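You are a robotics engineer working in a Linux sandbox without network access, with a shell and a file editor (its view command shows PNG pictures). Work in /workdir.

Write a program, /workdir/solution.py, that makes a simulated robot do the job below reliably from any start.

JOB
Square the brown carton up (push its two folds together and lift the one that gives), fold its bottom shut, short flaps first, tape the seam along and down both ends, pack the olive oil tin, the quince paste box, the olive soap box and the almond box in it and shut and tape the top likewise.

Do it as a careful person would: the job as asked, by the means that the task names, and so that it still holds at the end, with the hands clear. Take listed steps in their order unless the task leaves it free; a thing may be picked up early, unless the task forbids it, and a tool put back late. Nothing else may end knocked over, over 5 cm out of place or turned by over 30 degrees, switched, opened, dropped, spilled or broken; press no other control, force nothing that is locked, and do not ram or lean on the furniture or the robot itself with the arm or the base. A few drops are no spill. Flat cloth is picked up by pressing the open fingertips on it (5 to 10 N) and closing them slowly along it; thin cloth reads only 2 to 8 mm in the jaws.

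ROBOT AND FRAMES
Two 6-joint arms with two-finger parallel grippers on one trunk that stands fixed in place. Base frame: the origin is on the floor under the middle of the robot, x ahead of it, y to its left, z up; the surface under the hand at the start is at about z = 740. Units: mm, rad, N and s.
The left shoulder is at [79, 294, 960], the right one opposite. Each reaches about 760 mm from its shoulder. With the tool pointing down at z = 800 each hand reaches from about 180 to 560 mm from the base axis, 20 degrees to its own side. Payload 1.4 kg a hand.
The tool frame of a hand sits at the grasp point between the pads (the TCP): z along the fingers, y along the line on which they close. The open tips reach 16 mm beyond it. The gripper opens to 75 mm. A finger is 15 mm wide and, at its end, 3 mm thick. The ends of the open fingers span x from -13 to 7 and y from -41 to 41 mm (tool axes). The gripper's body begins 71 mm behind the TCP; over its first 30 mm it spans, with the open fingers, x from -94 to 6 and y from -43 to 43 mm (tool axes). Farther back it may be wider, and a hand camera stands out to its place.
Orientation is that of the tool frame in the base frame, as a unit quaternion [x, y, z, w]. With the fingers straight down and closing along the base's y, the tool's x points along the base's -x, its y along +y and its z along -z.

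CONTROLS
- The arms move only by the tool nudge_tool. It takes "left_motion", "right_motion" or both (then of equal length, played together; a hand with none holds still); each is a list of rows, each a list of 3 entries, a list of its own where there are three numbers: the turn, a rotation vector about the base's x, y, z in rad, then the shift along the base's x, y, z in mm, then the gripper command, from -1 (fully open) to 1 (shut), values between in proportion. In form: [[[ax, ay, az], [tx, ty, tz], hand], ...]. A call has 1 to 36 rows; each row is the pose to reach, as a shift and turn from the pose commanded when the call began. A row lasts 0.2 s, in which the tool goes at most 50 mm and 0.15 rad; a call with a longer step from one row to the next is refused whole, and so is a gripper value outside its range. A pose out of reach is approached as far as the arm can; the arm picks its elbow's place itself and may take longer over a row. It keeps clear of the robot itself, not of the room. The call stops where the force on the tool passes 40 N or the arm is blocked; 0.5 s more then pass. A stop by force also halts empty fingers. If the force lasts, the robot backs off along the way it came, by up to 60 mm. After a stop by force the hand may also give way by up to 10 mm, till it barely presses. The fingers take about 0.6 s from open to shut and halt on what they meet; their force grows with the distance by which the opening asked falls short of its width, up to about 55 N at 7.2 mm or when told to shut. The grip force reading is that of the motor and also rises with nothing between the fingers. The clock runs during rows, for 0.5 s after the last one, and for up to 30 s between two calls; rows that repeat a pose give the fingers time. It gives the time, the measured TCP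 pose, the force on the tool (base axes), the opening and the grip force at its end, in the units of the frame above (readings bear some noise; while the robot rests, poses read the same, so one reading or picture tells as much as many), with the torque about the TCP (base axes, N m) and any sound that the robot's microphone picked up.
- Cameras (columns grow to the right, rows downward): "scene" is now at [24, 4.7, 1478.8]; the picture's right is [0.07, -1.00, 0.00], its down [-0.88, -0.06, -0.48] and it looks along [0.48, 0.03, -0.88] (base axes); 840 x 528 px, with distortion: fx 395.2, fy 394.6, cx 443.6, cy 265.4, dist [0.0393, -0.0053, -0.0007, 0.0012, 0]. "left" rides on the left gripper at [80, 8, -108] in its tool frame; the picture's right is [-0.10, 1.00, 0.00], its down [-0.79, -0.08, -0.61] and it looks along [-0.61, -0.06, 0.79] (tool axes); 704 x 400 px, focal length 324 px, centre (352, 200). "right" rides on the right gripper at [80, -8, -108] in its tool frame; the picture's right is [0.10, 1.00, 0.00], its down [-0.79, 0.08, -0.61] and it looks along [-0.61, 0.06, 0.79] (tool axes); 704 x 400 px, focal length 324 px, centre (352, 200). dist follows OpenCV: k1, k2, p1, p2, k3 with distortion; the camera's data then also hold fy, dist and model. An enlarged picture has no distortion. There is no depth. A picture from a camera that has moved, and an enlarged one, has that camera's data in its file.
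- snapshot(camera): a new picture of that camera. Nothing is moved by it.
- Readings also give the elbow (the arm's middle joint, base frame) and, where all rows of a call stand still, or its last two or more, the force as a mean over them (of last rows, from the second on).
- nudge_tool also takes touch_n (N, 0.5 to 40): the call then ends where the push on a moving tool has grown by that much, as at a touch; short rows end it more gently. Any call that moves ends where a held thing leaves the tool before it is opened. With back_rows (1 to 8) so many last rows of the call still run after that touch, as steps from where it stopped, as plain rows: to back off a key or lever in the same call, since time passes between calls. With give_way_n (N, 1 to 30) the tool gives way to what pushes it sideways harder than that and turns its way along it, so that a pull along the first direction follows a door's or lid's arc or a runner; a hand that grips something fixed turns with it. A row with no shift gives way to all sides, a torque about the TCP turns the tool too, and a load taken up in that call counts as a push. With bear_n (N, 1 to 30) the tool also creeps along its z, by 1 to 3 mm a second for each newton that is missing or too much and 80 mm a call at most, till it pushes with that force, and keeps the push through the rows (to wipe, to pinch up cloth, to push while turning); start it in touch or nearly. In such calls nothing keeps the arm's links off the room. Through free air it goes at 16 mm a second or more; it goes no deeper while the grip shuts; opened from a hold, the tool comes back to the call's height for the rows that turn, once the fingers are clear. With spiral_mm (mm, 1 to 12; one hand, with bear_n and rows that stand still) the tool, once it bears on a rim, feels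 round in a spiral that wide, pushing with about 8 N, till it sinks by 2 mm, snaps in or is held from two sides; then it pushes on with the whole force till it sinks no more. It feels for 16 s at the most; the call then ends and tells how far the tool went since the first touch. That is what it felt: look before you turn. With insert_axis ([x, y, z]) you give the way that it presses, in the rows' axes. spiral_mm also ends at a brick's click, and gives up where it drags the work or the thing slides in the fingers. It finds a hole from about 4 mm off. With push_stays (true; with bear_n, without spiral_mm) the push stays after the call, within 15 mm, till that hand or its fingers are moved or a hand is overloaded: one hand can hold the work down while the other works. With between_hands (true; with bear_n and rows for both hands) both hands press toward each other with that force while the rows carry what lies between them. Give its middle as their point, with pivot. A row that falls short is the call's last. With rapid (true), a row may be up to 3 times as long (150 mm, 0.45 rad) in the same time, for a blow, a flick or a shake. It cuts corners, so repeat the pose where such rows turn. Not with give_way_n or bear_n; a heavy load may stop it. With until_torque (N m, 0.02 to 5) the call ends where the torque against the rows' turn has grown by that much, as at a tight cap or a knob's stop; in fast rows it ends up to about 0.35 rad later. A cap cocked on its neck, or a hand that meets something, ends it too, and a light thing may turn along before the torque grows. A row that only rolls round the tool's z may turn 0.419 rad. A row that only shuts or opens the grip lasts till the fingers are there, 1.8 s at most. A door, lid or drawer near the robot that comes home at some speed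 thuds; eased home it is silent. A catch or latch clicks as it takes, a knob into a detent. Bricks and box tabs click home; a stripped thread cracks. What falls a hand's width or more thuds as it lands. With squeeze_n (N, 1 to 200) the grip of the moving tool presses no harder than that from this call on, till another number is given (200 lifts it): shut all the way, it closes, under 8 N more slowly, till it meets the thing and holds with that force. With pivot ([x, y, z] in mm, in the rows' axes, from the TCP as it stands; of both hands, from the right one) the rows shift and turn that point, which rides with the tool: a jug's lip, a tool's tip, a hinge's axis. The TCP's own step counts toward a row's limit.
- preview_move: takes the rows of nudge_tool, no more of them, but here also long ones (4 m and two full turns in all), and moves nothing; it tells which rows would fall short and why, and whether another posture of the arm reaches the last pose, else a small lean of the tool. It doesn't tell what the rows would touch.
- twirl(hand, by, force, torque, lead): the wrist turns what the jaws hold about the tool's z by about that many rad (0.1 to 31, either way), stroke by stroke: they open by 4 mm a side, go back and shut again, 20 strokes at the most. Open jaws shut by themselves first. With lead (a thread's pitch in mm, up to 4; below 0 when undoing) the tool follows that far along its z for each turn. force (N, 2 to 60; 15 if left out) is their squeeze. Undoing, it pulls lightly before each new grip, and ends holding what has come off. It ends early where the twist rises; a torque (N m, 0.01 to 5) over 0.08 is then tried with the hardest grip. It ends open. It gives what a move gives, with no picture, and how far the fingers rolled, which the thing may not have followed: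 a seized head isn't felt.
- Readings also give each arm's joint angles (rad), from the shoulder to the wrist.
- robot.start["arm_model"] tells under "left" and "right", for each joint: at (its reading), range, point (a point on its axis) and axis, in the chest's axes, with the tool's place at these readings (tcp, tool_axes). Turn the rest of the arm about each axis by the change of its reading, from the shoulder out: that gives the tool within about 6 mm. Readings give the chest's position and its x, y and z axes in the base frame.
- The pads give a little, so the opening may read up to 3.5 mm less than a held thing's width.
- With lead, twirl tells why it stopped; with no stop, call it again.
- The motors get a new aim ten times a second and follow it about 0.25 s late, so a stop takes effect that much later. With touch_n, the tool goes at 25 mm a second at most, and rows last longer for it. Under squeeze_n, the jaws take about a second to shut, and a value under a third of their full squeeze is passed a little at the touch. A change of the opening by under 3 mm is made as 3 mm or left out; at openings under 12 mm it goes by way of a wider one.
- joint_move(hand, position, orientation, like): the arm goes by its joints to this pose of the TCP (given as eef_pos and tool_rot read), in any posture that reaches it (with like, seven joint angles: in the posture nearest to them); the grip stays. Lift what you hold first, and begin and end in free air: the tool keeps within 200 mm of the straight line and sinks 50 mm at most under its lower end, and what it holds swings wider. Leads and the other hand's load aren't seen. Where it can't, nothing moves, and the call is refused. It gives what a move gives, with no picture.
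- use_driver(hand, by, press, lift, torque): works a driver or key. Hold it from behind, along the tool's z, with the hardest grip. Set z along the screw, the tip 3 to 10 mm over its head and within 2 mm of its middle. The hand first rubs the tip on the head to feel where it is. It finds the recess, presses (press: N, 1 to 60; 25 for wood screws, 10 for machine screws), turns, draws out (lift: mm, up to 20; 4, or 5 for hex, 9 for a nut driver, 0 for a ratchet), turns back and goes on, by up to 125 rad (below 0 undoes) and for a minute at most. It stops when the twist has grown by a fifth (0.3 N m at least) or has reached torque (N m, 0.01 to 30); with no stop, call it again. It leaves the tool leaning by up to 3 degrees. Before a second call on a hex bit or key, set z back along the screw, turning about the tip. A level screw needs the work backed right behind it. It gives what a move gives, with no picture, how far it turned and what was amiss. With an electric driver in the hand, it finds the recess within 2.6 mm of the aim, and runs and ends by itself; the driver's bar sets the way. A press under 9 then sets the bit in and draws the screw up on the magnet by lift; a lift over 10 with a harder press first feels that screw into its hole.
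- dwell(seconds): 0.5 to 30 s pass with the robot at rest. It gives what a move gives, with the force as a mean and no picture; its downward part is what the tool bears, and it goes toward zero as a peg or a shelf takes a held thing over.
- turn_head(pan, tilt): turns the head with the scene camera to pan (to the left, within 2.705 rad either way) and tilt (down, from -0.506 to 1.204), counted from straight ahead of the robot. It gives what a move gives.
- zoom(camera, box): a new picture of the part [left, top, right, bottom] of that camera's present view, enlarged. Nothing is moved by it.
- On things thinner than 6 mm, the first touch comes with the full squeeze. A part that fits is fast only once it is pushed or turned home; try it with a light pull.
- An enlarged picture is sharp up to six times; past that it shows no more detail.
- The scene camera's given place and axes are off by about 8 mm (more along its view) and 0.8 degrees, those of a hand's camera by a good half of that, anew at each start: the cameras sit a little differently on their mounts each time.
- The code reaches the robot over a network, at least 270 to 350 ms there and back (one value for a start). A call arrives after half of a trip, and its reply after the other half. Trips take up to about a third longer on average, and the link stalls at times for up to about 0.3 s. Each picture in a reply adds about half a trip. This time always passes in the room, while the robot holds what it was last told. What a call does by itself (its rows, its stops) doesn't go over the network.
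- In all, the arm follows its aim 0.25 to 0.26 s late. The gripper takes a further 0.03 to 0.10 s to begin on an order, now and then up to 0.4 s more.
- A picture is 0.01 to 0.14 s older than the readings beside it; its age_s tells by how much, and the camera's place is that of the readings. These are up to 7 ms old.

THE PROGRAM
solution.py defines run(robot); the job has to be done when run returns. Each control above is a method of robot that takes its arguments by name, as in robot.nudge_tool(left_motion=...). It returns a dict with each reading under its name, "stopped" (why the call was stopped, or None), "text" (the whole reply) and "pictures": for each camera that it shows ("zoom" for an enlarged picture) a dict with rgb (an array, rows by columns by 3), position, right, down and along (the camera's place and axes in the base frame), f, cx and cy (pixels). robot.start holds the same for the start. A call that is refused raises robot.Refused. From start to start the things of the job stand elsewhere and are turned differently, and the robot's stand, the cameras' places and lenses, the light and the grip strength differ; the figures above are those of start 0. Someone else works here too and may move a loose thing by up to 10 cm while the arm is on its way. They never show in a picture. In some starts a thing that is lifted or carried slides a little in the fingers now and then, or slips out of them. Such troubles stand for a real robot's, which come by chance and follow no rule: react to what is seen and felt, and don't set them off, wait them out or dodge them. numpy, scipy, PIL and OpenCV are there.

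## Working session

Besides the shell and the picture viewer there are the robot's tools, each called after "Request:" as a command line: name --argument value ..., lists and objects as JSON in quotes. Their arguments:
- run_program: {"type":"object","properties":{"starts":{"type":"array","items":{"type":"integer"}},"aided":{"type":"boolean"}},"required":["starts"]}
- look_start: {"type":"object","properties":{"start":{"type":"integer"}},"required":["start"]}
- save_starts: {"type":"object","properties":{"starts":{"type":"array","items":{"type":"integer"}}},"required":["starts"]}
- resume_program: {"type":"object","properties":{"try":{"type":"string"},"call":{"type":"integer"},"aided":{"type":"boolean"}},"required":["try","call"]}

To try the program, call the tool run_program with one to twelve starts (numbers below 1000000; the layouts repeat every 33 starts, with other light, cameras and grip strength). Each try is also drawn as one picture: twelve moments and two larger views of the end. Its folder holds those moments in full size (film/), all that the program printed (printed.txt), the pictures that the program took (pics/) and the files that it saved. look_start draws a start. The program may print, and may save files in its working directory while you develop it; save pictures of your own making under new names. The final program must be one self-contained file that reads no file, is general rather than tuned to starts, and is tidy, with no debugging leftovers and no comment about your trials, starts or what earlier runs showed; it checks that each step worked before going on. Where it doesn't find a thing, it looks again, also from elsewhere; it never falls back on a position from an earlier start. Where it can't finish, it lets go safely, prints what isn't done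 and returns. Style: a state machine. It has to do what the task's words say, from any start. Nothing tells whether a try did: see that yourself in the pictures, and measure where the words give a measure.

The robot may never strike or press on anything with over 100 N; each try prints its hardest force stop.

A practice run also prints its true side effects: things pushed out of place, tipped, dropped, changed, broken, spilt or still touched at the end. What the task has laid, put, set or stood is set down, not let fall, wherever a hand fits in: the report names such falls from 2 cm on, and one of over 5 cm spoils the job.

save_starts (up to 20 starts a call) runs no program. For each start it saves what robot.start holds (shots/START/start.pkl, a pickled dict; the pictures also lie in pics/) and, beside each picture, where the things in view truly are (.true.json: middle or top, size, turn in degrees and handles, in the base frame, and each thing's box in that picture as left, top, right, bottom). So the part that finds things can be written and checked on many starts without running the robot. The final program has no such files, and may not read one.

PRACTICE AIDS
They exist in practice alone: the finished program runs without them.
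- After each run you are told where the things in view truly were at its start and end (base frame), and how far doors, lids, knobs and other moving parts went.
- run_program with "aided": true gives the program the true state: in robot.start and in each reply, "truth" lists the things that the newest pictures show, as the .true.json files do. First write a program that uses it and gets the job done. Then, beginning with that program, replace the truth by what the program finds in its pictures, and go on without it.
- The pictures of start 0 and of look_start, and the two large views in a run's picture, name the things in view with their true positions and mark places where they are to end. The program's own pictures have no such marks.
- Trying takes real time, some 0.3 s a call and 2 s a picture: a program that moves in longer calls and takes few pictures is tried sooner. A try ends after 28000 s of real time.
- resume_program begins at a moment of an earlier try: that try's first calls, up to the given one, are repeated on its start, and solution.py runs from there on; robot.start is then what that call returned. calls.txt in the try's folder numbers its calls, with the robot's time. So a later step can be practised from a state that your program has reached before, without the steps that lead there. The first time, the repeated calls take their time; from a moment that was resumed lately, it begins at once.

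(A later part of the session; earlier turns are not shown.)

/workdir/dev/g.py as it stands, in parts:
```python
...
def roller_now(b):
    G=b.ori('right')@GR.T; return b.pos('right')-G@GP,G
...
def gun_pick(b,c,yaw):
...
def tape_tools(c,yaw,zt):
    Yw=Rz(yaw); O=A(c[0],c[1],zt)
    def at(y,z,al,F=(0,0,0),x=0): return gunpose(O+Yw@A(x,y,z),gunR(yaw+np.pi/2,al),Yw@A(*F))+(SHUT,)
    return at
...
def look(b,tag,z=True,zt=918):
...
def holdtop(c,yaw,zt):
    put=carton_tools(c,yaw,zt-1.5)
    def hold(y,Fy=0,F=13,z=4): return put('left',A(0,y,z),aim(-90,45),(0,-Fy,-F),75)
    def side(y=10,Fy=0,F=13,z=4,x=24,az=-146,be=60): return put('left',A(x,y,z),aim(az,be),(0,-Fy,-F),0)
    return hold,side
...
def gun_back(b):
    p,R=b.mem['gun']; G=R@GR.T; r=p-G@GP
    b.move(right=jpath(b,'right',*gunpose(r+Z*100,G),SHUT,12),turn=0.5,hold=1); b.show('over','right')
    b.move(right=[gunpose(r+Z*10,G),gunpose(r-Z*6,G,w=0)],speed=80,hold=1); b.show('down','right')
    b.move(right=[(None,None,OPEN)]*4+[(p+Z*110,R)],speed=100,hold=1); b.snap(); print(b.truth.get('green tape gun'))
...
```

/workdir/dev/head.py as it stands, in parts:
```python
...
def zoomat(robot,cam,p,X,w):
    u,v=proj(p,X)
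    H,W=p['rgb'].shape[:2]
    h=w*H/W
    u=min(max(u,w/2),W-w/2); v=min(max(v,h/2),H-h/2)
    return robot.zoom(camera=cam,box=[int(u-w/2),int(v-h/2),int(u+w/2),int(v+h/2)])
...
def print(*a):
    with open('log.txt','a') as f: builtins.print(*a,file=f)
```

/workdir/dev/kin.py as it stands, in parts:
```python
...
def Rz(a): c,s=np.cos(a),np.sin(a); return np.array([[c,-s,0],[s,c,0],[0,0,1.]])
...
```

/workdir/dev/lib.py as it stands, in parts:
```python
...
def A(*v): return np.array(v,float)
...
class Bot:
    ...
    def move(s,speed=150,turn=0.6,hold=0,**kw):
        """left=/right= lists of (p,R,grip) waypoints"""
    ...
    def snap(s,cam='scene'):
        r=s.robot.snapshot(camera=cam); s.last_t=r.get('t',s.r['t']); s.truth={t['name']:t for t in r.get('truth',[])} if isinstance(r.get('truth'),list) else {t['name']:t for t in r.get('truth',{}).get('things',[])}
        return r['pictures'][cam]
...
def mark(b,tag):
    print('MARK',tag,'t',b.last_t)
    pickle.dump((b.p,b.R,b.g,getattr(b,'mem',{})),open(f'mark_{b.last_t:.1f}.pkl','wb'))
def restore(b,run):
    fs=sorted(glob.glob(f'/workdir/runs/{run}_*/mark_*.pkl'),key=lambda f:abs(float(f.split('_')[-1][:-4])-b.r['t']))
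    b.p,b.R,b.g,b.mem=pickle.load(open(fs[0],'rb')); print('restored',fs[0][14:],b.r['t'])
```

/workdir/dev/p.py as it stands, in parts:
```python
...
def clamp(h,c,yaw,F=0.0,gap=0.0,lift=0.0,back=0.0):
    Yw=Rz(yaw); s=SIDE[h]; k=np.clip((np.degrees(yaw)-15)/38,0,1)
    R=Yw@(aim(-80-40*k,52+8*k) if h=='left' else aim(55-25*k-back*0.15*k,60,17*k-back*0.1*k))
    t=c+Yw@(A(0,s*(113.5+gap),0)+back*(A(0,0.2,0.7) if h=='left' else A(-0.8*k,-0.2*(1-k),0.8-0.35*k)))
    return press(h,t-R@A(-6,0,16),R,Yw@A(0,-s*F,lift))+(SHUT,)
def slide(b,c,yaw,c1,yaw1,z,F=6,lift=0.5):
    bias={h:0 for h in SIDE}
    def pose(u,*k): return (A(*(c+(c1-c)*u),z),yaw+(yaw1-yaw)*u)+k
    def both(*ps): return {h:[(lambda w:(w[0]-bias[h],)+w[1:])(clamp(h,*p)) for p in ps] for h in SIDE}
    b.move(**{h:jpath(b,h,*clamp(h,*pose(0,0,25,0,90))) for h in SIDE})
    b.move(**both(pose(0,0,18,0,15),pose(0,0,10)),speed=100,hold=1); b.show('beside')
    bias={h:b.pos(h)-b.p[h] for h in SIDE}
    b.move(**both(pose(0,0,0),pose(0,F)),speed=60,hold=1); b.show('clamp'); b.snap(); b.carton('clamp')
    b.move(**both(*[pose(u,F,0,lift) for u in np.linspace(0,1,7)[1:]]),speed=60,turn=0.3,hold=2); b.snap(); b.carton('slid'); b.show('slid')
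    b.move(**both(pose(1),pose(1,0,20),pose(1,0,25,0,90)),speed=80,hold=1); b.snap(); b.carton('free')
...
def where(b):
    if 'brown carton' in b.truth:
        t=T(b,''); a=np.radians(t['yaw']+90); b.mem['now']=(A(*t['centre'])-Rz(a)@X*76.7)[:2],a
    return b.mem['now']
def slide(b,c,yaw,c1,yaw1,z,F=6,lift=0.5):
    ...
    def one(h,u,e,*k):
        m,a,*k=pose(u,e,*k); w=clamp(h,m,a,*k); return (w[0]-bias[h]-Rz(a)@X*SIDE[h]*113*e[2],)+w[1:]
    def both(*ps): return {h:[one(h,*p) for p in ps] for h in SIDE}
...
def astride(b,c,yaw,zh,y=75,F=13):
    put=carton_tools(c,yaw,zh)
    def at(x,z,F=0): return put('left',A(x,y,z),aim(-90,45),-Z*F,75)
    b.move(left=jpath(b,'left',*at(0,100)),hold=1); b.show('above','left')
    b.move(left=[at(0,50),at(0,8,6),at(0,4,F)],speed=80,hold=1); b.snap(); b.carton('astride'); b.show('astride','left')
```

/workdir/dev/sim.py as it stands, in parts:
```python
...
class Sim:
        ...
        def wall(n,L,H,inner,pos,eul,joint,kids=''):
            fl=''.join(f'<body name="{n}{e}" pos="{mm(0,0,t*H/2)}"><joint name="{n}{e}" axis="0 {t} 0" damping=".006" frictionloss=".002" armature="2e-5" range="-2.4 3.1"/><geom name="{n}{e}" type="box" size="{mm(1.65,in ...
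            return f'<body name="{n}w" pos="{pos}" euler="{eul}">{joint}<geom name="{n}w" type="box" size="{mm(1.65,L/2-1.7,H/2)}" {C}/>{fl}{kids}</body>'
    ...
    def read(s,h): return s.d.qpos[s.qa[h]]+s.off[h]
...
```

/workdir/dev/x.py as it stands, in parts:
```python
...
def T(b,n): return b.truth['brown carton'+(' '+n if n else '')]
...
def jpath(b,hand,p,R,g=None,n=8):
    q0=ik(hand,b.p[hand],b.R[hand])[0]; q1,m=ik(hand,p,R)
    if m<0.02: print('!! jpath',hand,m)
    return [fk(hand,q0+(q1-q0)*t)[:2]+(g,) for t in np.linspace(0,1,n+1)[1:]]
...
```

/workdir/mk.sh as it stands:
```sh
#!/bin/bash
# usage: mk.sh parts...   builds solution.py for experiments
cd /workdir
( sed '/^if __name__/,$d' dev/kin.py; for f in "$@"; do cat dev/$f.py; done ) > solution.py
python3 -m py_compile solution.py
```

```bash
cd /workdir; ./lg; ./pm 12 4 470
```

```text
/workdir/runs/083_start24
restored 081_start24/mark_711.3.pkl 711.6
see t714 roller[ 547.8 -187.   823.4] al87.2 k[76.5 64.4  0.7] F[ 0.5  0.  -6. ] T[ 1.3 -0.4  0.5] w21.8
     c[508.0, -28.0, 792.0] y-50.0 t90 ltf=94 lw=87 ftf=88 btf=89 lbf=90 bw=93 fbf=90 bbf=90 rtf=90
    gun [  -7.7 -143.7  -32.6] 88 88 off [-12.7   3.7 -11. ] L [ 0.9 -1.  12.2] R [ 0.4 -0.3 -6. ]
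see t717 roller[ 550.3 -187.3  864.8] al87.0 k[76.6 64.3  1. ] F[ 0.1 -0.3 -6. ] T[ 1.2 -0.4  0.1] w21.8
     c[508.0, -28.0, 792.0] y-50.0 t90 ltf=94 lw=87 ftf=89 btf=89 bw=93 rtf=90
    gun [  -6.1 -144.7    8.5] 88 88 off [-12.9   4.5 -11.3] L [ 0.3  0.  12.6] R [-0.1 -0.3 -6. ]
see t720 roller[ 549.6 -187.   904.1] al87.2 k[76.5 64.4  0.7] F[-0.7  0.3 -5.6] T[ 1.3 -0.2  0.2] w21.8
     c[508.0, -28.0, 792.0] y-50.0 t90 ltf=94 lw=87 ftf=89 btf=89 bw=93 rtf=90
    gun [  -6.2 -144.7   47.5] 88 88 off [-12.6   3.8 -11.6] L [ 0.1 -0.8 13.1] R [-0.3  0.7 -5.6]
```

View /workdir/m.png

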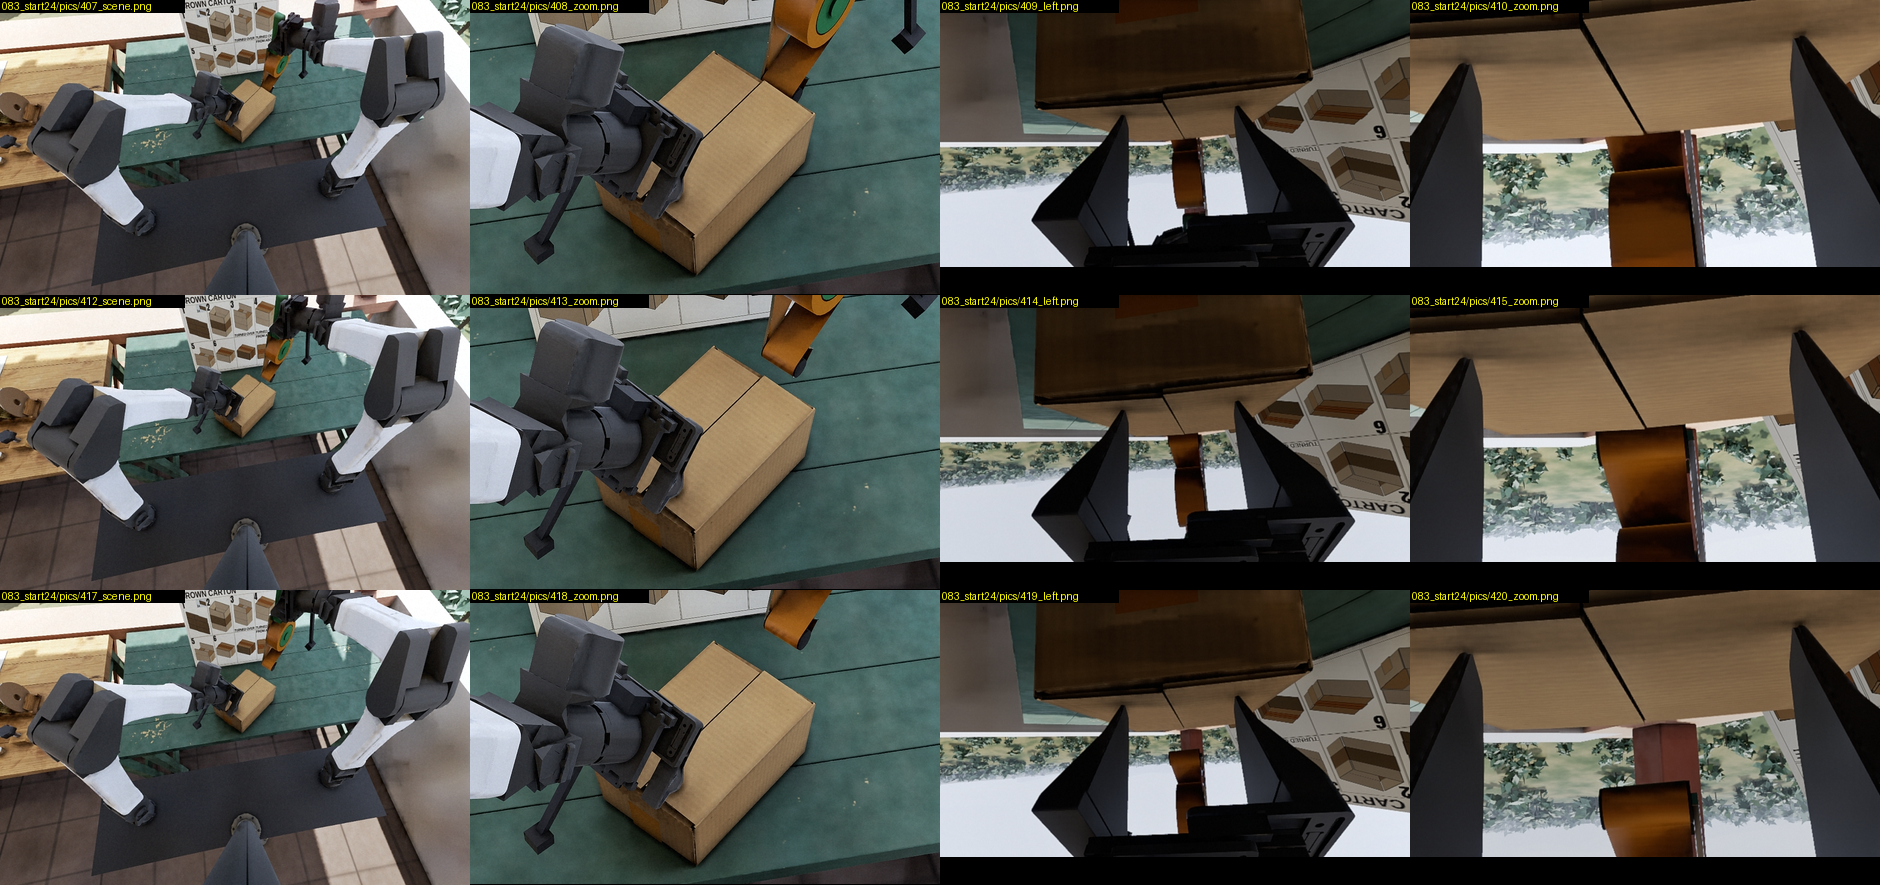

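```bash
cd /workdir; python3 - <<'P'
s=open('dev/p.py').read()
i=s.rindex('def slide(')
s=s[:i]+s[i:].replace("F=6,lift=0.5):","F=6,lift=0.5,lever=0):",1).replace("w=clamp(h,m,a,*k);","w=clamp(h,m-Rz(a)@X*lever*(h=='left'),a,*k);",1)
s+='''
def tape(b,c,yaw,zt):
    hold,side=holdtop(c,yaw,zt); at0=tape_tools(c,yaw,zt); off=np.zeros(3); Yw=Rz(yaw); O=A(*c,zt)
    def at(y,z,al,F=(0,0,0)): return at0(y-off[1],z-off[2],al,F,x=-off[0]-2)
    def felt(): return Yw.T@(roller_now(b)[0]-O)+off
    b.move(right=jpath(b,'right',*at(-175,50,80),12),turn=0.5,hold=2)
    b.move(right=at(-150,30,86),hold=2); off=Yw.T@look(b,'hover',0,zt); mark(b,'gun')
    b.move(right=[at(-152,-50,88),at(-145,-58,88)],speed=80,hold=1); print(felt())
    b.move(right=at(-128,-62,88),speed=60)
    b.move(right=at(-126,-62,88,(0,6,0)),left=hold(75,6),speed=60,hold=1); look(b,'wall',0,zt); wall=felt(); print(wall)
    b.move(right=at(-126,-22,88,(0,6,2.5)),speed=50,hold=1); look(b,'up',0,zt)
    for z in (10,18,26):
        b.move(right=[at(-126,z-18,86,(0,3,2.5)),at(-126,z,84,(0,2.5,2))],left=hold(75,3),speed=50,hold=1); look(b,'edge',0,zt); print(felt())
        if felt()[1]>wall[1]+14: break
    b.move(right=[at(-108,z+6,82,(0,2,0)),at(-102,12,80,(0,1.5,-8))],speed=60,hold=1); look(b,'over',0,zt)
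    b.move(right=at(-50,12,79,(0,2,-8)),speed=50,hold=1); look(b,'top',0,zt); mark(b,'top'); print(felt())
    b.move(right=at(-50,12,79,(0,2,-11)),left=[hold(75,0,0),hold(100,0,0,40),side(70,0,0,45,90,-140,60),side(30,0,0,45,100,-148,62)],speed=120,hold=1)
    b.move(right=[at(10,12,60,(0,2,-11)),at(70,12,46,(0,2,-11))],speed=50,hold=1); look(b,'top',1,zt)
    b.move(left=[side(10,0,0,35,40),side(10,0,0,10),side()],speed=100,hold=1); look(b,'side',1,zt); mark(b,'side')
    b.move(right=at(95,14,40,(0,2,-7)),speed=50,hold=1); look(b,'top',0,zt)
    b.move(right=[at(106,14,38,(0,2,-5)),at(120,8,36,(0,2,-3))],speed=50,hold=1); look(b,'edge',0,zt)
    b.move(right=[at(130,-15,36,(0,0,-2)),at(129,-20,36,(0,-5,-2))],left=[side(),side(Fy=-3)],speed=50,hold=1); look(b,'wall',0,zt)
    b.move(right=[at(129,-45,36,(0,-5,-2)),at(129,-64,41,(0,-5,-2))],speed=50,hold=1); look(b,'down',0,zt); mark(b,'down')
    for al in (48,56,64):
        b.move(right=at(129,-64,al,(0,-5,0)),speed=50,hold=1); look(b,'cut',0,zt)
        if 'snap' in b.r['text']: break
    b.move(right=at(150,-60,al),left=side(),speed=50,hold=1); look(b,'off',0,zt)
    b.move(left=[side(F=0),side(10,0,0,50,90)],speed=100,hold=1)
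    b.move(right=[at(165,40,70),at(100,100,80),at(-100,100,85)],speed=120,hold=1); look(b,'away',1,zt); mark(b,'taped')
'''
open('dev/p.py','w').write(s)
P
cat > dev/e2.py <<'P'
def run(robot):
    b=Bot(robot); restore(b,'080'); b.snap(); c,yaw=where(b)
    b.move(right=[(b.p['right']+A(0,-120,60),)])
    slide(b,c,yaw,A(452,-72),np.radians(52),810,6.5,0.3,35); mark(b,'slid'); c,yaw=where(b)
    astride(b,c,yaw,843); c,yaw=where(b); mark(b,'astride')
    gun_pick(b,A(523,-508),np.radians(26)); tape(b,c,yaw,845); gun_back(b); mark(b,'done')
    p=b.snap(); zoomat(robot,'scene',p,A(*c,820),260)
P
./mk.sh head lib x g p e2
```

```text
(no output)
```

Request:
resume_program --try "080_start24" --call 316 --aided true

```text
start 24: the program ran to its end; ended at 791 s after 73 calls; force stops 0; side effects: none; picture: runs/084_start24/film.png
truly, at the start (base frame, mm): brown carton middle [476.0, -173.0, 742.0], turned -91.0 degrees; olive oil tin middle [433.0, 90.0, 759.0], turned -55.0 degrees; brown carton inside top [431.0, -172.0, 818.0], turned -91.0 degrees; quince paste box middle [453.0, 250.0, 756.0], turned -12.0 degrees; olive soap box middle [578.0, 66.0, 755.0], turned 79.0 degrees; almond box middle [581.0, 227.0, 759.0], turned -165.0 degrees; brown carton left bottom flap middle [391.0, -136.0, 748.0], turned to 0.0 degrees (shut 90.0, open 0.0); brown carton front bottom flap middle [387.0, -171.0, 742.0], turned to 0.0 degrees (shut 90.0, open 0.0); brown carton left wall middle [476.0, -137.0, 748.0], turned to 2.0 degrees (shut 90.0, open 0.0); brown carton back bottom flap middle [385.0, -321.0, 751.0], turned to 0.0 degrees (shut 90.0, open 0.0); brown carton back wall middle [474.0, -322.0, 751.0], turned to 178.0 degrees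 (shut 90.0, open 0.0); brown carton left top flap middle [561.0, -138.0, 748.0], turned to 0.0 degrees (shut 90.0, open 0.0); brown carton front top flap middle [565.0, -174.0, 742.0], turned to 0.0 degrees (shut 90.0, open 0.0); brown carton back top flap middle [563.0, -323.0, 751.0], turned to 0.0 degrees (shut 90.0, open 0.0); green tape gun middle [520.0, -512.0, 769.0], turned 15.0 degrees
truly, at the end (base frame, mm): brown carton middle [497.0, 2.0, 792.0], turned -41.0 degrees; brown carton front top flap middle [472.0, -26.0, 843.0], turned to 90.3 degrees (shut 90.0, open 0.0); green tape gun middle [543.0, -499.0, 769.0], turned 26.0 degrees; brown carton left top flap middle [394.0, -8.0, 837.0], turned to 93.6 degrees (shut 90.0, open 0.0); brown carton right top flap middle [503.0, -107.0, 839.0], turned to 90.0 degrees (shut 90.0, open 0.0); brown carton back top flap middle [426.0, -89.0, 843.0], turned to 90.2 degrees (shut 90.0, open 0.0); brown carton front bottom flap middle [472.0, -26.0, 742.0], turned to 90.0 degrees (shut 90.0, open 0.0); brown carton left wall middle [365.0, 16.0, 792.0], turned to 87.4 degrees (shut 90.0, open 0.0); brown carton left bottom flap middle [394.0, -8.0, 745.0], turned to 89.7 degrees (shut 90.0, open 0.0); brown carton right wall middle [533.0, -132.0, 792.0], turned to 87.4 degrees (shut 90.0, open 0.0); brown carton back wall middle [400.0, -117.0, 792.0], turned to 92.6 degrees (shut 90.0, open 0.0); brown carton back bottom flap middle [426.0, -89.0, 742.0], turned to 90.0 degrees (shut 90.0, open 0.0); leaflet middle [803.0, -86.0, 873.0], turned -89.0 degrees
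truly, parts that move: brown carton left bottom flap turns from 90 (shut) to 0 (open) degrees: 0 at the start, 0 to 89.7 on the way, 89.7 at the end; brown carton front bottom flap turns from 90 (shut) to 0 (open) degrees: 0 at the start, 0 to 90 on the way, 90 at the end; brown carton left wall turns from 90 (shut) to 0 (open) degrees: 2 at the start, 2 to 87.4 on the way, 87.4 at the end; brown carton back bottom flap turns from 90 (shut) to 0 (open) degrees: 0 at the start, 0 to 90.1 on the way, 90 at the end; brown carton back wall turns from 90 (shut) to 0 (open) degrees: 178 at the start, 92.6 to 178 on the way, 92.6 at the end; brown carton left top flap turns from 90 (shut) to 0 (open) degrees: 0 at the start, 0 to 93.7 on the way, 93.6 at the end; brown carton front top flap turns from 90 (shut) to 0 (open) degrees: 0 at the start, 0 to 90.3 on the way, 90.3 at the end; brown carton back top flap turns from 90 (shut) to 0 (open) degrees: 0 at the start, 0 to 90.2 on the way, 90.2 at the end
```

```bash
cd /workdir; ./lg 190 | grep -v "roller\[" | sed 's/brown //; s/ [rlfb]bf=[0-9]*//g; s/ [rlb]w=[0-9]*//g' | cut -c1-130 | awk '/^     c/{split($0,a,"t90"); if(a[1]==last) next; last=a[1]} {print}'; ./pm 4 4 470 zoom
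```

```text
/workdir/runs/084_start24
restored 080_start24/mark_654.9.pkl 655.2
beside t664 l p[440.4  69.2 823.5] e[ 2.9 -0.4  8.4] a[-0.7 -0.6 -0.6] F[0.7 0.3 1.5] w0.0
beside t664 r p[ 472.1 -206.   825.6] e[ 6.5  1.3 12.8] a[ 1.1 -1.   0.4] F[ 0.7 -0.2  1.5] w0.0
clamp t666 l p[433.2  50.  817.6] e[ 2.1 15.8 -5.2] a[2.5 1.5 2.2] F[-1.1  4.2  0.6] w0.0
clamp t666 r p[ 465.7 -195.9  813. ] e[ 18.1 -23.2   5.7] a[-2.6 -2.  -5. ] F[ 0.4 -6.3  0.1] w0.0
    clamp c[552.0, -69.0, 792.0] y-90.0 t90 rtf=89 ltf=94 btf=44 ftf=46
0.35 [-2.   0.7  4.4] [0. 0. 0.]
0.7 [-3.4  6.  -1.7] [-1.6  0.6  5.3]
1 [-6.3  5.7  0.7] [-4.4  5.3  3.2]
1 [-4.9  4.6 -0.3] [-9.4  9.9  4. ]
1 [-1.4 -0.7 -1.1] [-13.3  13.5   3.7]
    slid c[494.0, 2.0, 792.0] y-40.0 t90 rtf=89 ltf=94 btf=44 ftf=46
slid t675 l p[325.8  -9.8 815.5] e[-19.1  11.5 -24.8] a[ 3.6  6.2 -1.8] F[-1.5  1.9 -1.8] w0.0
slid t675 r p[ 532.9 -142.4  805.7] e[ 38.6 -22.    2.8] a[-2.  -8.5 -1.9] F[ 9.4 -5.   0.1] w0.0
    free c[494.0, 2.0, 792.0] y-40.0 t90 ltf=94 rtf=89 btf=44 ftf=46
MARK slid t 678.7
above t682 l p[378.4   0.6 957.3] e[-0.2  1.9  3. ] a[-1.  -0.1 -0.7] F[-1.2  1.5 -1.2] w74.9
    astride c[497.0, 2.0, 792.0] y-41.0 t90 ltf=94 ftf=86 btf=85
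astride t686 l p[380.4  -3.6 866.8] e[ 55.7 -53.3  72.3] a[-14.3 -13.8  -0.1] F[ 0.  -0.4 13.6] w74.2
MARK astride t 685.6
misalign 0.04 (array([-0.7,  0.9,  1.4,  0.7,  1.3,  2. ]), np.float64(0.056830367612297206))
[ 493.6 -536.8  763. ]
at t697 r p[ 492.4 -537.2  761. ] e[ 5.7  0.9 10.8] a[-1.3  0.5 -0.4] F[-0.3  1.5 -0.3] w74.9
shut t700 r p[ 491.6 -539.1  762.2] e[ 4.9 -1.  12. ] a[-1.3  0.3 -0.2] F[-1.9  1.6  1.7] w21.8
up t703 r p[ 497.  -537.1  862.3] e[-10.8   0.4 -23.4] a[-0.4  6.1 -0.9] F[ 1.5 -1.7 -5.4] w21.8
{'name': 'green tape gun', 'centre': [534.0, -500.0, 831.0], 'size': [307.0, 125.0, 58.0], 'yaw': 26.0, 'tilt': 2, 'foot_top_z': [
     c[497.0, 2.0, 792.0] y-41.0 t90 ltf=94 ftf=90 btf=89 rtf=90
    gun [  30.6 -147.4   21.8] 88 90 off [ 28.5   3.7 -14.5] L [-0.4 -0.9 12.8] R [ 1.  -1.3 -2.6]
MARK gun t 716.9
[   3.2 -146.5  -47.9]
  >> ['heard: rip']
    gun [   0.6 -129.3  -59.7] 89 90 off [ 27.6  -4.4 -14. ] L [-2.   4.9 12.7] R [ 1.6 -6.9 -3.2]
[   1.6 -121.1  -60.2]
  >> ['heard: snap, rip']
    gun [   6.1 -128.2  -15.7] 89 91 off [ 27.9  -4.  -14.1] L [-1.3  5.4 14.1] R [ 0.1 -4.7 -6.2]
  >> ['heard: rip']
    gun [   8.1 -103.4   16.8] 89 91 off [ 28.3   2.6 -13.9] L [-1.8  2.2 12.6] R [ 0.7 -1.3 -5.7]
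[   8.3 -102.3   16.2]
  >> ['heard: rip']
    gun [ -1.4 -79.7  14.9] 85 89 off [ 26.5   2.  -11.5] L [-1.7  2.7 12.2] R [ 2.2 -1.9  4.3]
  >> ['heard: rip']
    gun [ -2.  -38.6  14.6] 82 89 off [ 25.1  -2.9 -12.6] L [-1.7  2.1 12.4] R [ 1.9 -1.8  1.8]
MARK top t 734.1
[  1.4 -31.9  12.6]
  >> ['heard: rip, rip, rip, rip']
    gun [ 4.7 68.6 13.6] 48 90 off [ 25.2 -16.3  -8.9] L [-3.2  2.1  0.1] R [-0.2 -2.5  4.4]
    gun [ 4.8 68.6 13.6] 48 90 off [ 25.4 -16.3  -8.9] L [ 0.1  0.6 13. ] R [-0.2 -1.5  4.1]
MARK side t 748.3
  >> ['heard: rip']
    gun [ 2.1 92.2 12.6] 42 89 off [ 23.4 -14.5  -9.5] L [-0.2  0.6 11.7] R [-1.8 -2.4  2.3]
  >> ['heard: rip']
    gun [  6.1 126.6  -2. ] 38 89 off [ 24.8 -12.  -11.8] L [ 0.3  0.1 13.3] R [-2.  -1.5 -4.1]
  >> ['heard: rip']
    gun [  3.5 125.9 -20.2] 38 89 off [ 26.   -6.9 -12. ] L [ 0.1  2.6 15.5] R [ 1.   4.7 -1.9]
  >> ['heard: rip, snap, rip']
    gun [ -0.8 125.  -65.7] 41 88 off [ 25.   -7.3 -12.3] L [-0.5  1.5 15.3] R [ 0.6  6.8 -3. ]
MARK down t 758.8
  >> ['heard: snap']
    gun [ -1.9 125.5 -63.4] 48 88 off [ 22.1  -4.3 -14.9] L [-0.8  2.  14.3] R [ 1.3  7.1 -6.7]
    gun [ -2.1 135.7 -56.5] 48 89 off [ 23.8  -9.5 -14.6] L [ 0.3  0.1 11.9] R [-1.6 -2.7 -3.5]
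    gun [  -1.5 -100.   107.1] 87 89 off [ 24.6   4.9 -13.8] L [-1.8  3.2 -0.7] R [-2.4  2.9 -6.1]
MARK taped t 772.6
over t782 r p[ 498.3 -535.8  875.1] e[ -9.4   1.6 -10.5] a[-1.4  5.1 -0.3] F[-3.   2.6 -4.3] w21.8
down t785 r p[ 503.  -538.   793.7] e[ 9.4 -1.2 36.7] a[-0.7 -1.2 -0.2] F[-4.2  1.8 10.3] w21.8
{'name': 'green tape gun', 'centre': [543.0, -499.0, 769.0], 'size': [307.0, 125.0, 58.0], 'yaw': 26.0, 'tilt': 0, 'foot_top_z': [
MARK done t 789.6
```

View /workdir/m.png

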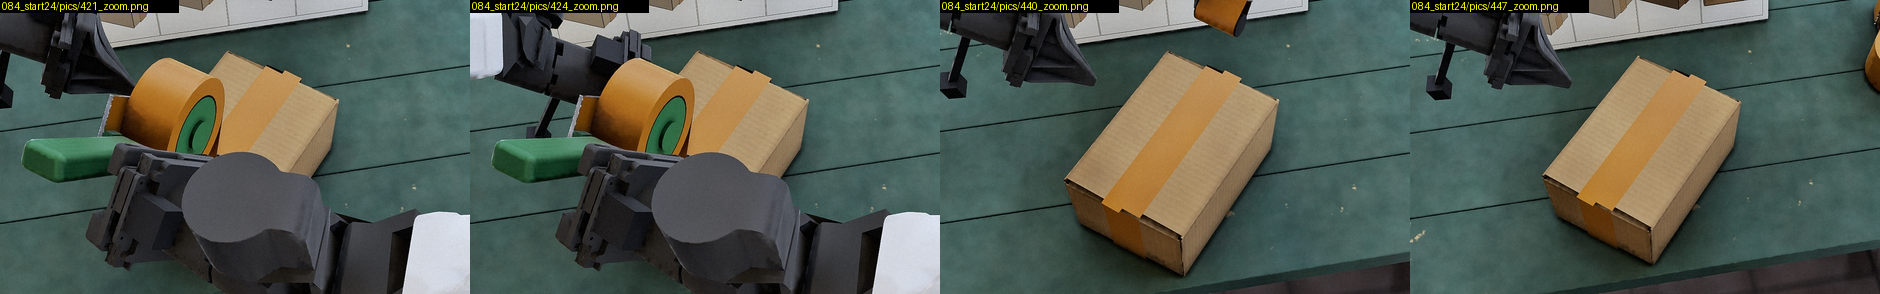

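```bash
cd /workdir; ls; wc -l dev/*.py; cat mk.sh; cat dev/head.py dev/kin.py dev/lib.py
```

```text
__pycache__
cm
dev
lg
m.png
m1.png
m2.png
mk.sh
montage.py
pics
pm
runs
shots
solution.py
start0
zc
   21 dev/camerr.py
   25 dev/col.py
   40 dev/dry.py
   38 dev/e1.py
    7 dev/e2.py
   16 dev/e3.py
   12 dev/e4.py
    8 dev/e5.py
  153 dev/g.py
   38 dev/head.py
   66 dev/kin.py
    8 dev/lay.py
  110 dev/lib.py
   22 dev/many.py
  145 dev/p.py
   20 dev/reach1.py
   24 dev/scan.py
  158 dev/sim.py
   36 dev/sweep.py
   15 dev/t1.py
   18 dev/t2.py
   17 dev/tp.py
   26 dev/tp2.py
   25 dev/vis.py
  204 dev/x.py
 1252 total
#!/bin/bash
# usage: mk.sh parts...   builds solution.py for experiments
cd /workdir
( sed '/^if __name__/,$d' dev/kin.py; for f in "$@"; do cat dev/$f.py; done ) > solution.py
python3 -m py_compile solution.py
import json, os, time
def proj(p,X):
    d=np.array(X,float)-np.array(p['position'])
    z=d@np.array(p['along'])
    return p['cx']+p['f']*(d@np.array(p['right']))/z, p['cy']+p['f']*(d@np.array(p['down']))/z
def zoomat(robot,cam,p,X,w):
    u,v=proj(p,X)
    H,W=p['rgb'].shape[:2]
    h=w*H/W
    u=min(max(u,w/2),W-w/2); v=min(max(v,h/2),H-h/2)
    return robot.zoom(camera=cam,box=[int(u-w/2),int(v-h/2),int(u+w/2),int(v+h/2)])
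def quat(R): return [float(v) for v in Ro.from_matrix(R).as_quat()]
def jm(robot,hand,p,R):
    print('jm',hand,p,ik(hand,p,R))
    return robot.joint_move(hand=hand,position=[float(v) for v in p],orientation=quat(R))
def camrot(hand):
    s=SIDE[hand]
    a=np.array([-0.61,-0.06*s,0.79]);a/=np.linalg.norm(a)
    r=np.array([-0.10*s,1.0,0.0]);r-=a*(r@a);r/=np.linalg.norm(r)
    return np.array([r,np.cross(a,r),a]).T, np.array([80,8*s,-108.])
def viewpose(hand,eye,target,zmin=830):
    """tool pose with the camera at eye looking at target (target in upper part of the picture)"""
    C,t=camrot(hand)
    eye=np.array(eye,float);a=np.array(target,float)-eye;a/=np.linalg.norm(a)
    best=None
    for roll in np.arange(0,6.28,0.1):
      for off in [0.15,0.3]:
        F=frame(a,x=[0.3,0.2,0.9])@Rz(roll)@Rx(-off)
        R=F@C.T;p=eye-R@t
        q,m=ik(hand,p,R)
        if q is None: continue
        pts=[p+R@v for v in ([0,41,16],[0,-41,16],[-94,43,-71],[-94,-43,-71],[100,0,-110],[-80,0,-200])]
        if min(v[2] for v in pts)<zmin: continue
        if best is None or m>best[0]: best=(m,p,R)
    return best
import builtins
def print(*a):
    with open('log.txt','a') as f: builtins.print(*a,file=f)
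import numpy as np
from scipy.spatial.transform import Rotation as Ro
SIDE={'left':1.0,'right':-1.0}
LO=np.array([-2.583,-1.536,0.035,-1.536,0.035,-2.059]); HI=np.array([3.019,2.059,3.054,1.536,3.107,2.059])
L1=264.0; L2=np.hypot(245,60); BEND=np.arctan2(60,245); L3=74.0
def Rz(a): c,s=np.cos(a),np.sin(a); return np.array([[c,-s,0],[s,c,0],[0,0,1.]])
def Ry(a): c,s=np.cos(a),np.sin(a); return np.array([[c,0,s],[0,1.,0],[-s,0,c]])
def Rx(a): c,s=np.cos(a),np.sin(a); return np.array([[1.,0,0],[0,c,-s],[0,s,c]])
def fk(hand,q):
    """q: six joints. returns tcp,R,points (shoulder, elbow, wrist pitch, wrist centre)"""
    sg=-SIDE[hand]
    A=Rz(sg*q[0]); S=np.array([60,300*SIDE[hand],960.])+A@[20,0,0]
    E=S+A@Ry(q[1])@[0,0,L1]
    W4=E+A@Ry(q[1]+q[2]-BEND)@[0,0,L2]
    B=A@Ry(q[1]+q[2]+q[3])
    W=W4+B@[0,0,L3]
    R=B@Rx(sg*(q[4]-np.pi/2))@Rz(sg*q[5])
    return W+R@[44,0,166.3],R,[S,E,W4,W]
def ik(hand,p,R):
    """returns q, margin (rad; <0 out of range)"""
    sg=-SIDE[hand]
    W=np.asarray(p,float)-R@[44,0,166.3]
    d=W-[60,300*SIDE[hand],960.]
    psi=np.arctan2(d[1],d[0])
    M=Rz(-psi)@R
    z=M[:,2]
    phi=np.arctan2(z[0],z[2])
    if phi<-1.0: phi+=2*np.pi
    yaw=-np.arcsin(np.clip(z[1],-1,1))
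    N=Rx(-yaw)@Ry(-phi)@M
    roll=np.arctan2(N[1,0],N[0,0])
    r=np.hypot(d[0],d[1])-20-L3*np.sin(phi); h=d[2]-L3*np.cos(phi)
    D=np.hypot(r,h)
    c=(D*D-L1*L1-L2*L2)/(2*L1*L2)
    if c>1: return None,-(D-L1-L2)/100-0.01
    g=np.arccos(max(c,-1))
    q2=np.arctan2(r,h)-np.arctan2(L2*np.sin(g),L1+L2*np.cos(g))
    q3=g+BEND
    q=np.array([sg*psi,q2,q3,phi-q2-q3,sg*yaw+np.pi/2,sg*roll])
    return q,min(np.min(q-LO),np.min(HI-q),g)
def frame(z,y=None,x=None):
    z=np.array(z,float);z/=np.linalg.norm(z)
    if y is not None:
        y=np.array(y,float);y=y-z*(y@z);y/=np.linalg.norm(y);x=np.cross(y,z)
    else:
        x=np.array(x,float);x=x-z*(x@z);x/=np.linalg.norm(x);y=np.cross(z,x)
    return np.array([x,y,z]).T
DOWN=frame([0,0,-1],[0,1,0])
if __name__=='__main__':
    import pickle
    np.set_printoptions(suppress=True,precision=3,linewidth=150)
    for i in [0,1,15]:
        s=pickle.load(open(f'shots/{i}/start.pkl','rb'))
        for h in ['left','right']:
            m=s['arm_model'][h]
            q=np.delete(m['at'],2)
            p,R,_=fk(h,q)
            print(p-np.array(m['tcp'])-[0,0,960],np.abs(R.T-m['tool_axes']).max(),ik(h,p,R)[0]-q)
            # random check against product of exponentials
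            q=LO+(HI-LO)*np.random.rand(6)
            Rr=np.eye(3);t=np.zeros(3)
            for pp,a,q0,qi in zip(m['point'],m['axis'],m['at'],np.insert(q,2,0)):
                Ri=Ro.from_rotvec(np.array(a)*(qi-q0)).as_matrix(); t=Rr@(pp-Ri@pp)+t;Rr=Rr@Ri
            p,R,_=fk(h,q)
            print('  ',p-(Rr@m['tcp']+t)-[0,0,960],np.abs(R-Rr@np.array(m['tool_axes']).T).max())
    print(ik('right',[150,-100,1050],DOWN))
np.set_printoptions(suppress=True,precision=1,linewidth=170)
TABLE=740.0
OPEN,SHUT=-1.0,1.0
def A(*v): return np.array(v,float)
def unit(v): v=np.asarray(v,float); return v/np.linalg.norm(v)
def rot(axis,a): return Ro.from_rotvec(unit(axis)*a).as_matrix()
def rvec(R): return Ro.from_matrix(R).as_rotvec()
def opening(mm): return float(np.clip(1-2*mm/75.0,-1,1))
def feasible(h,p,R):
    q,m=ik(h,p,R)
    if m>=0.03: return p,R
    while q is None or q[2]-BEND<0.05:
        p=p-2*unit(p-R@A(44,0,166.3)-A(60,300*SIDE[h],960)); q,m=ik(h,p,R)
    return fk(h,np.clip(q,LO+0.03,HI-0.03))[:2]
class Bot:
    def __init__(s,robot):
        s.mem={}; s.robot=robot; s.r=robot.start; s.p={}; s.R={}; s.g={}
        for h in SIDE:
            s.sync(h); s.g[h]=opening(s.r[h+'_grip_width'])
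            if s.r[h+'_grip_force']>5: s.g[h]=SHUT
    def pos(s,h): return A(*s.r[h+'_eef_pos'])
    def ori(s,h): return Ro.from_quat(s.r[h+'_tool_rot']).as_matrix()
    def force(s,h): return A(*s.r.get(h+'_mean force',s.r[h+'_contact_force']))
    def width(s,h): return s.r[h+'_grip_width']
    def joints(s,h): return np.delete(s.r[h+'_joint angles'],2)
    def sync(s,h): s.p[h]=s.pos(h); s.R[h]=s.ori(h)
    def jump(s,h,p,R):
        s.r=s.robot.joint_move(hand=h,position=[float(v) for v in p],orientation=quat(R))
        s.p[h]=A(*p); s.R[h]=R
        if s.r['stopped']: s.sync(h); print('jump stopped',s.r['stopped'])
    def move(s,speed=150,turn=0.6,hold=0,**kw):
        """left=/right= lists of (p,R,grip) waypoints"""
        paths={h:kw.pop(h) for h in SIDE if h in kw}
        paths={h:([w] if isinstance(w,tuple) else w) for h,w in paths.items()}
        cur={h:(s.p[h],s.R[h],s.g[h]) for h in paths}; rows={h:[] for h in paths}
        for k in range(max(len(w) for w in paths.values())):
            nxt={};n=1
            for h,w in paths.items():
                t=tuple(w[min(k,len(w)-1)])+(None,None)
                nxt[h]=tuple(cur[h][i] if t[i] is None else t[i] for i in range(3))
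                n=max(n,np.linalg.norm(nxt[h][0]-cur[h][0])/min(speed*0.2,49),np.linalg.norm(rvec(nxt[h][1]@cur[h][1].T))/min(turn*0.2,0.147))
            n=int(np.ceil(n-1e-6))
            for h in paths:
                v=rvec(nxt[h][1]@cur[h][1].T)
                for i in range(1,n+1):
                    rows[h].append((cur[h][0]+(nxt[h][0]-cur[h][0])*i/n,Ro.from_rotvec(v*i/n).as_matrix()@cur[h][1],nxt[h][2]))
            cur=nxt
        for h in rows: rows[h]+=[rows[h][-1]]*hold
        for h in rows:
            m=min(ik(h,w[0],w[1])[1] for w in rows[h])
            if m<0.02: print('!! reach',h,round(m,2),rows[h][-1][0])
            rows[h]=[feasible(h,w[0],w[1])+(w[2],) for w in rows[h]]
        n=len(next(iter(rows.values())))
        for i in range(0,n,36):
            args={h+'_motion':[[rvec(R@s.R[h].T).tolist(),(p-s.p[h]).tolist(),float(g)] for p,R,g in w[i:i+36]] for h,w in rows.items()}
            s.r=s.robot.nudge_tool(**args,**kw)
            for h,w in rows.items(): s.p[h],s.R[h],s.g[h]=w[i:i+36][-1]
            extra=[l for l in s.r['text'].split('\n') if not l.startswith(('stops so','t:','left_','right_','chest','head pan','left joints','right joints'))]
            if extra: print('  >>',[e[:100] if 'reach' not in e else e for e in extra])
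            pass
            if s.r['stopped']:
                for h in SIDE: s.sync(h)
                return s.r['stopped']
    def settle(s,n=2,tol=2.0,**want):
        for _ in range(n):
            e={h:(w[0]-s.pos(h),w[1]@s.ori(h).T) for h,w in want.items()}
            if max(np.linalg.norm(d) for d,_ in e.values())<tol: return
            s.move(**{h:(s.p[h]+d,D@s.R[h]) for h,(d,D) in e.items()},hold=1)
    def show(s,tag,*hs):
        for h in hs or SIDE:
            print(f"{tag} t{s.r['t']:.0f} {h[0]} p{s.pos(h)} e{s.pos(h)-s.p[h]} a{np.degrees(rvec(s.ori(h)@s.R[h].T))} F{s.force(h)} w{s.width(h)}")
    def snap(s,cam='scene'):
        r=s.robot.snapshot(camera=cam); s.last_t=r.get('t',s.r['t']); s.truth={t['name']:t for t in r.get('truth',[])} if isinstance(r.get('truth'),list) else {t['name']:t for t in r.get('truth',{}).get('things',[])}
        return r['pictures'][cam]
    def carton(s,tag=''):
        o=[]
        for n,t in s.truth.items():
            if n=='brown carton': o.insert(0,f"c{t['centre']} y{t['yaw']} t{t['tilt']}")
            elif 'now' in t: o.append(''.join(w[0] for w in n.split()[2:])+f"={t['now']:.0f}")
        print('   ',tag,' '.join(o))
def tip(p,R,d=16): return np.asarray(p,float)-R[:,2]*d
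def jac(hand,q):
    p,R,_=fk(hand,q); J=np.zeros((6,6))
    for i in range(6):
        d=np.zeros(6); d[i]=1e-5
        p2,R2,_=fk(hand,q+d); J[:3,i]=(p2-p)/1e-2; J[3:,i]=rvec(R2@R.T)/1e-5
    return J
def lagrec(b):
    with open('lag.jsonl','a') as f:
        for h in SIDE:
            q=ik(h,b.p[h],b.R[h])[0]
            if q is not None: f.write(json.dumps([h,q.tolist(),b.joints(h).tolist(),b.force(h).tolist(),b.r[h+'_torque']])+'\n')
STIFF=np.array([80,80,80,10,10,10.])
def press(hand,p,R,F,at=None):
    """commanded pose that makes the tool at (p,R) push with F at the point `at` (default: the fingertips)"""
    p,R=feasible(hand,p,R); q,m=ik(hand,p,R)
    arm=(R[:,2]*14 if at is None else np.asarray(at)-p)/1000
    F=np.asarray(F,float)
    return fk(hand,q+jac(hand,q).T@np.r_[F,np.cross(arm,F)]/STIFF)[:2]
import pickle, glob
class Counted:
    """dev only: counts calls and stores the commanded pose so that a resumed try knows it"""
    def __init__(s,robot): s._r=robot; s.start=robot.start; s.Refused=robot.Refused
    def __getattr__(s,n): return getattr(s._r,n)
def mark(b,tag):
    print('MARK',tag,'t',b.last_t)
    pickle.dump((b.p,b.R,b.g,getattr(b,'mem',{})),open(f'mark_{b.last_t:.1f}.pkl','wb'))
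def restore(b,run):
    fs=sorted(glob.glob(f'/workdir/runs/{run}_*/mark_*.pkl'),key=lambda f:abs(float(f.split('_')[-1][:-4])-b.r['t']))
    b.p,b.R,b.g,b.mem=pickle.load(open(fs[0],'rb')); print('restored',fs[0][14:],b.r['t'])
```

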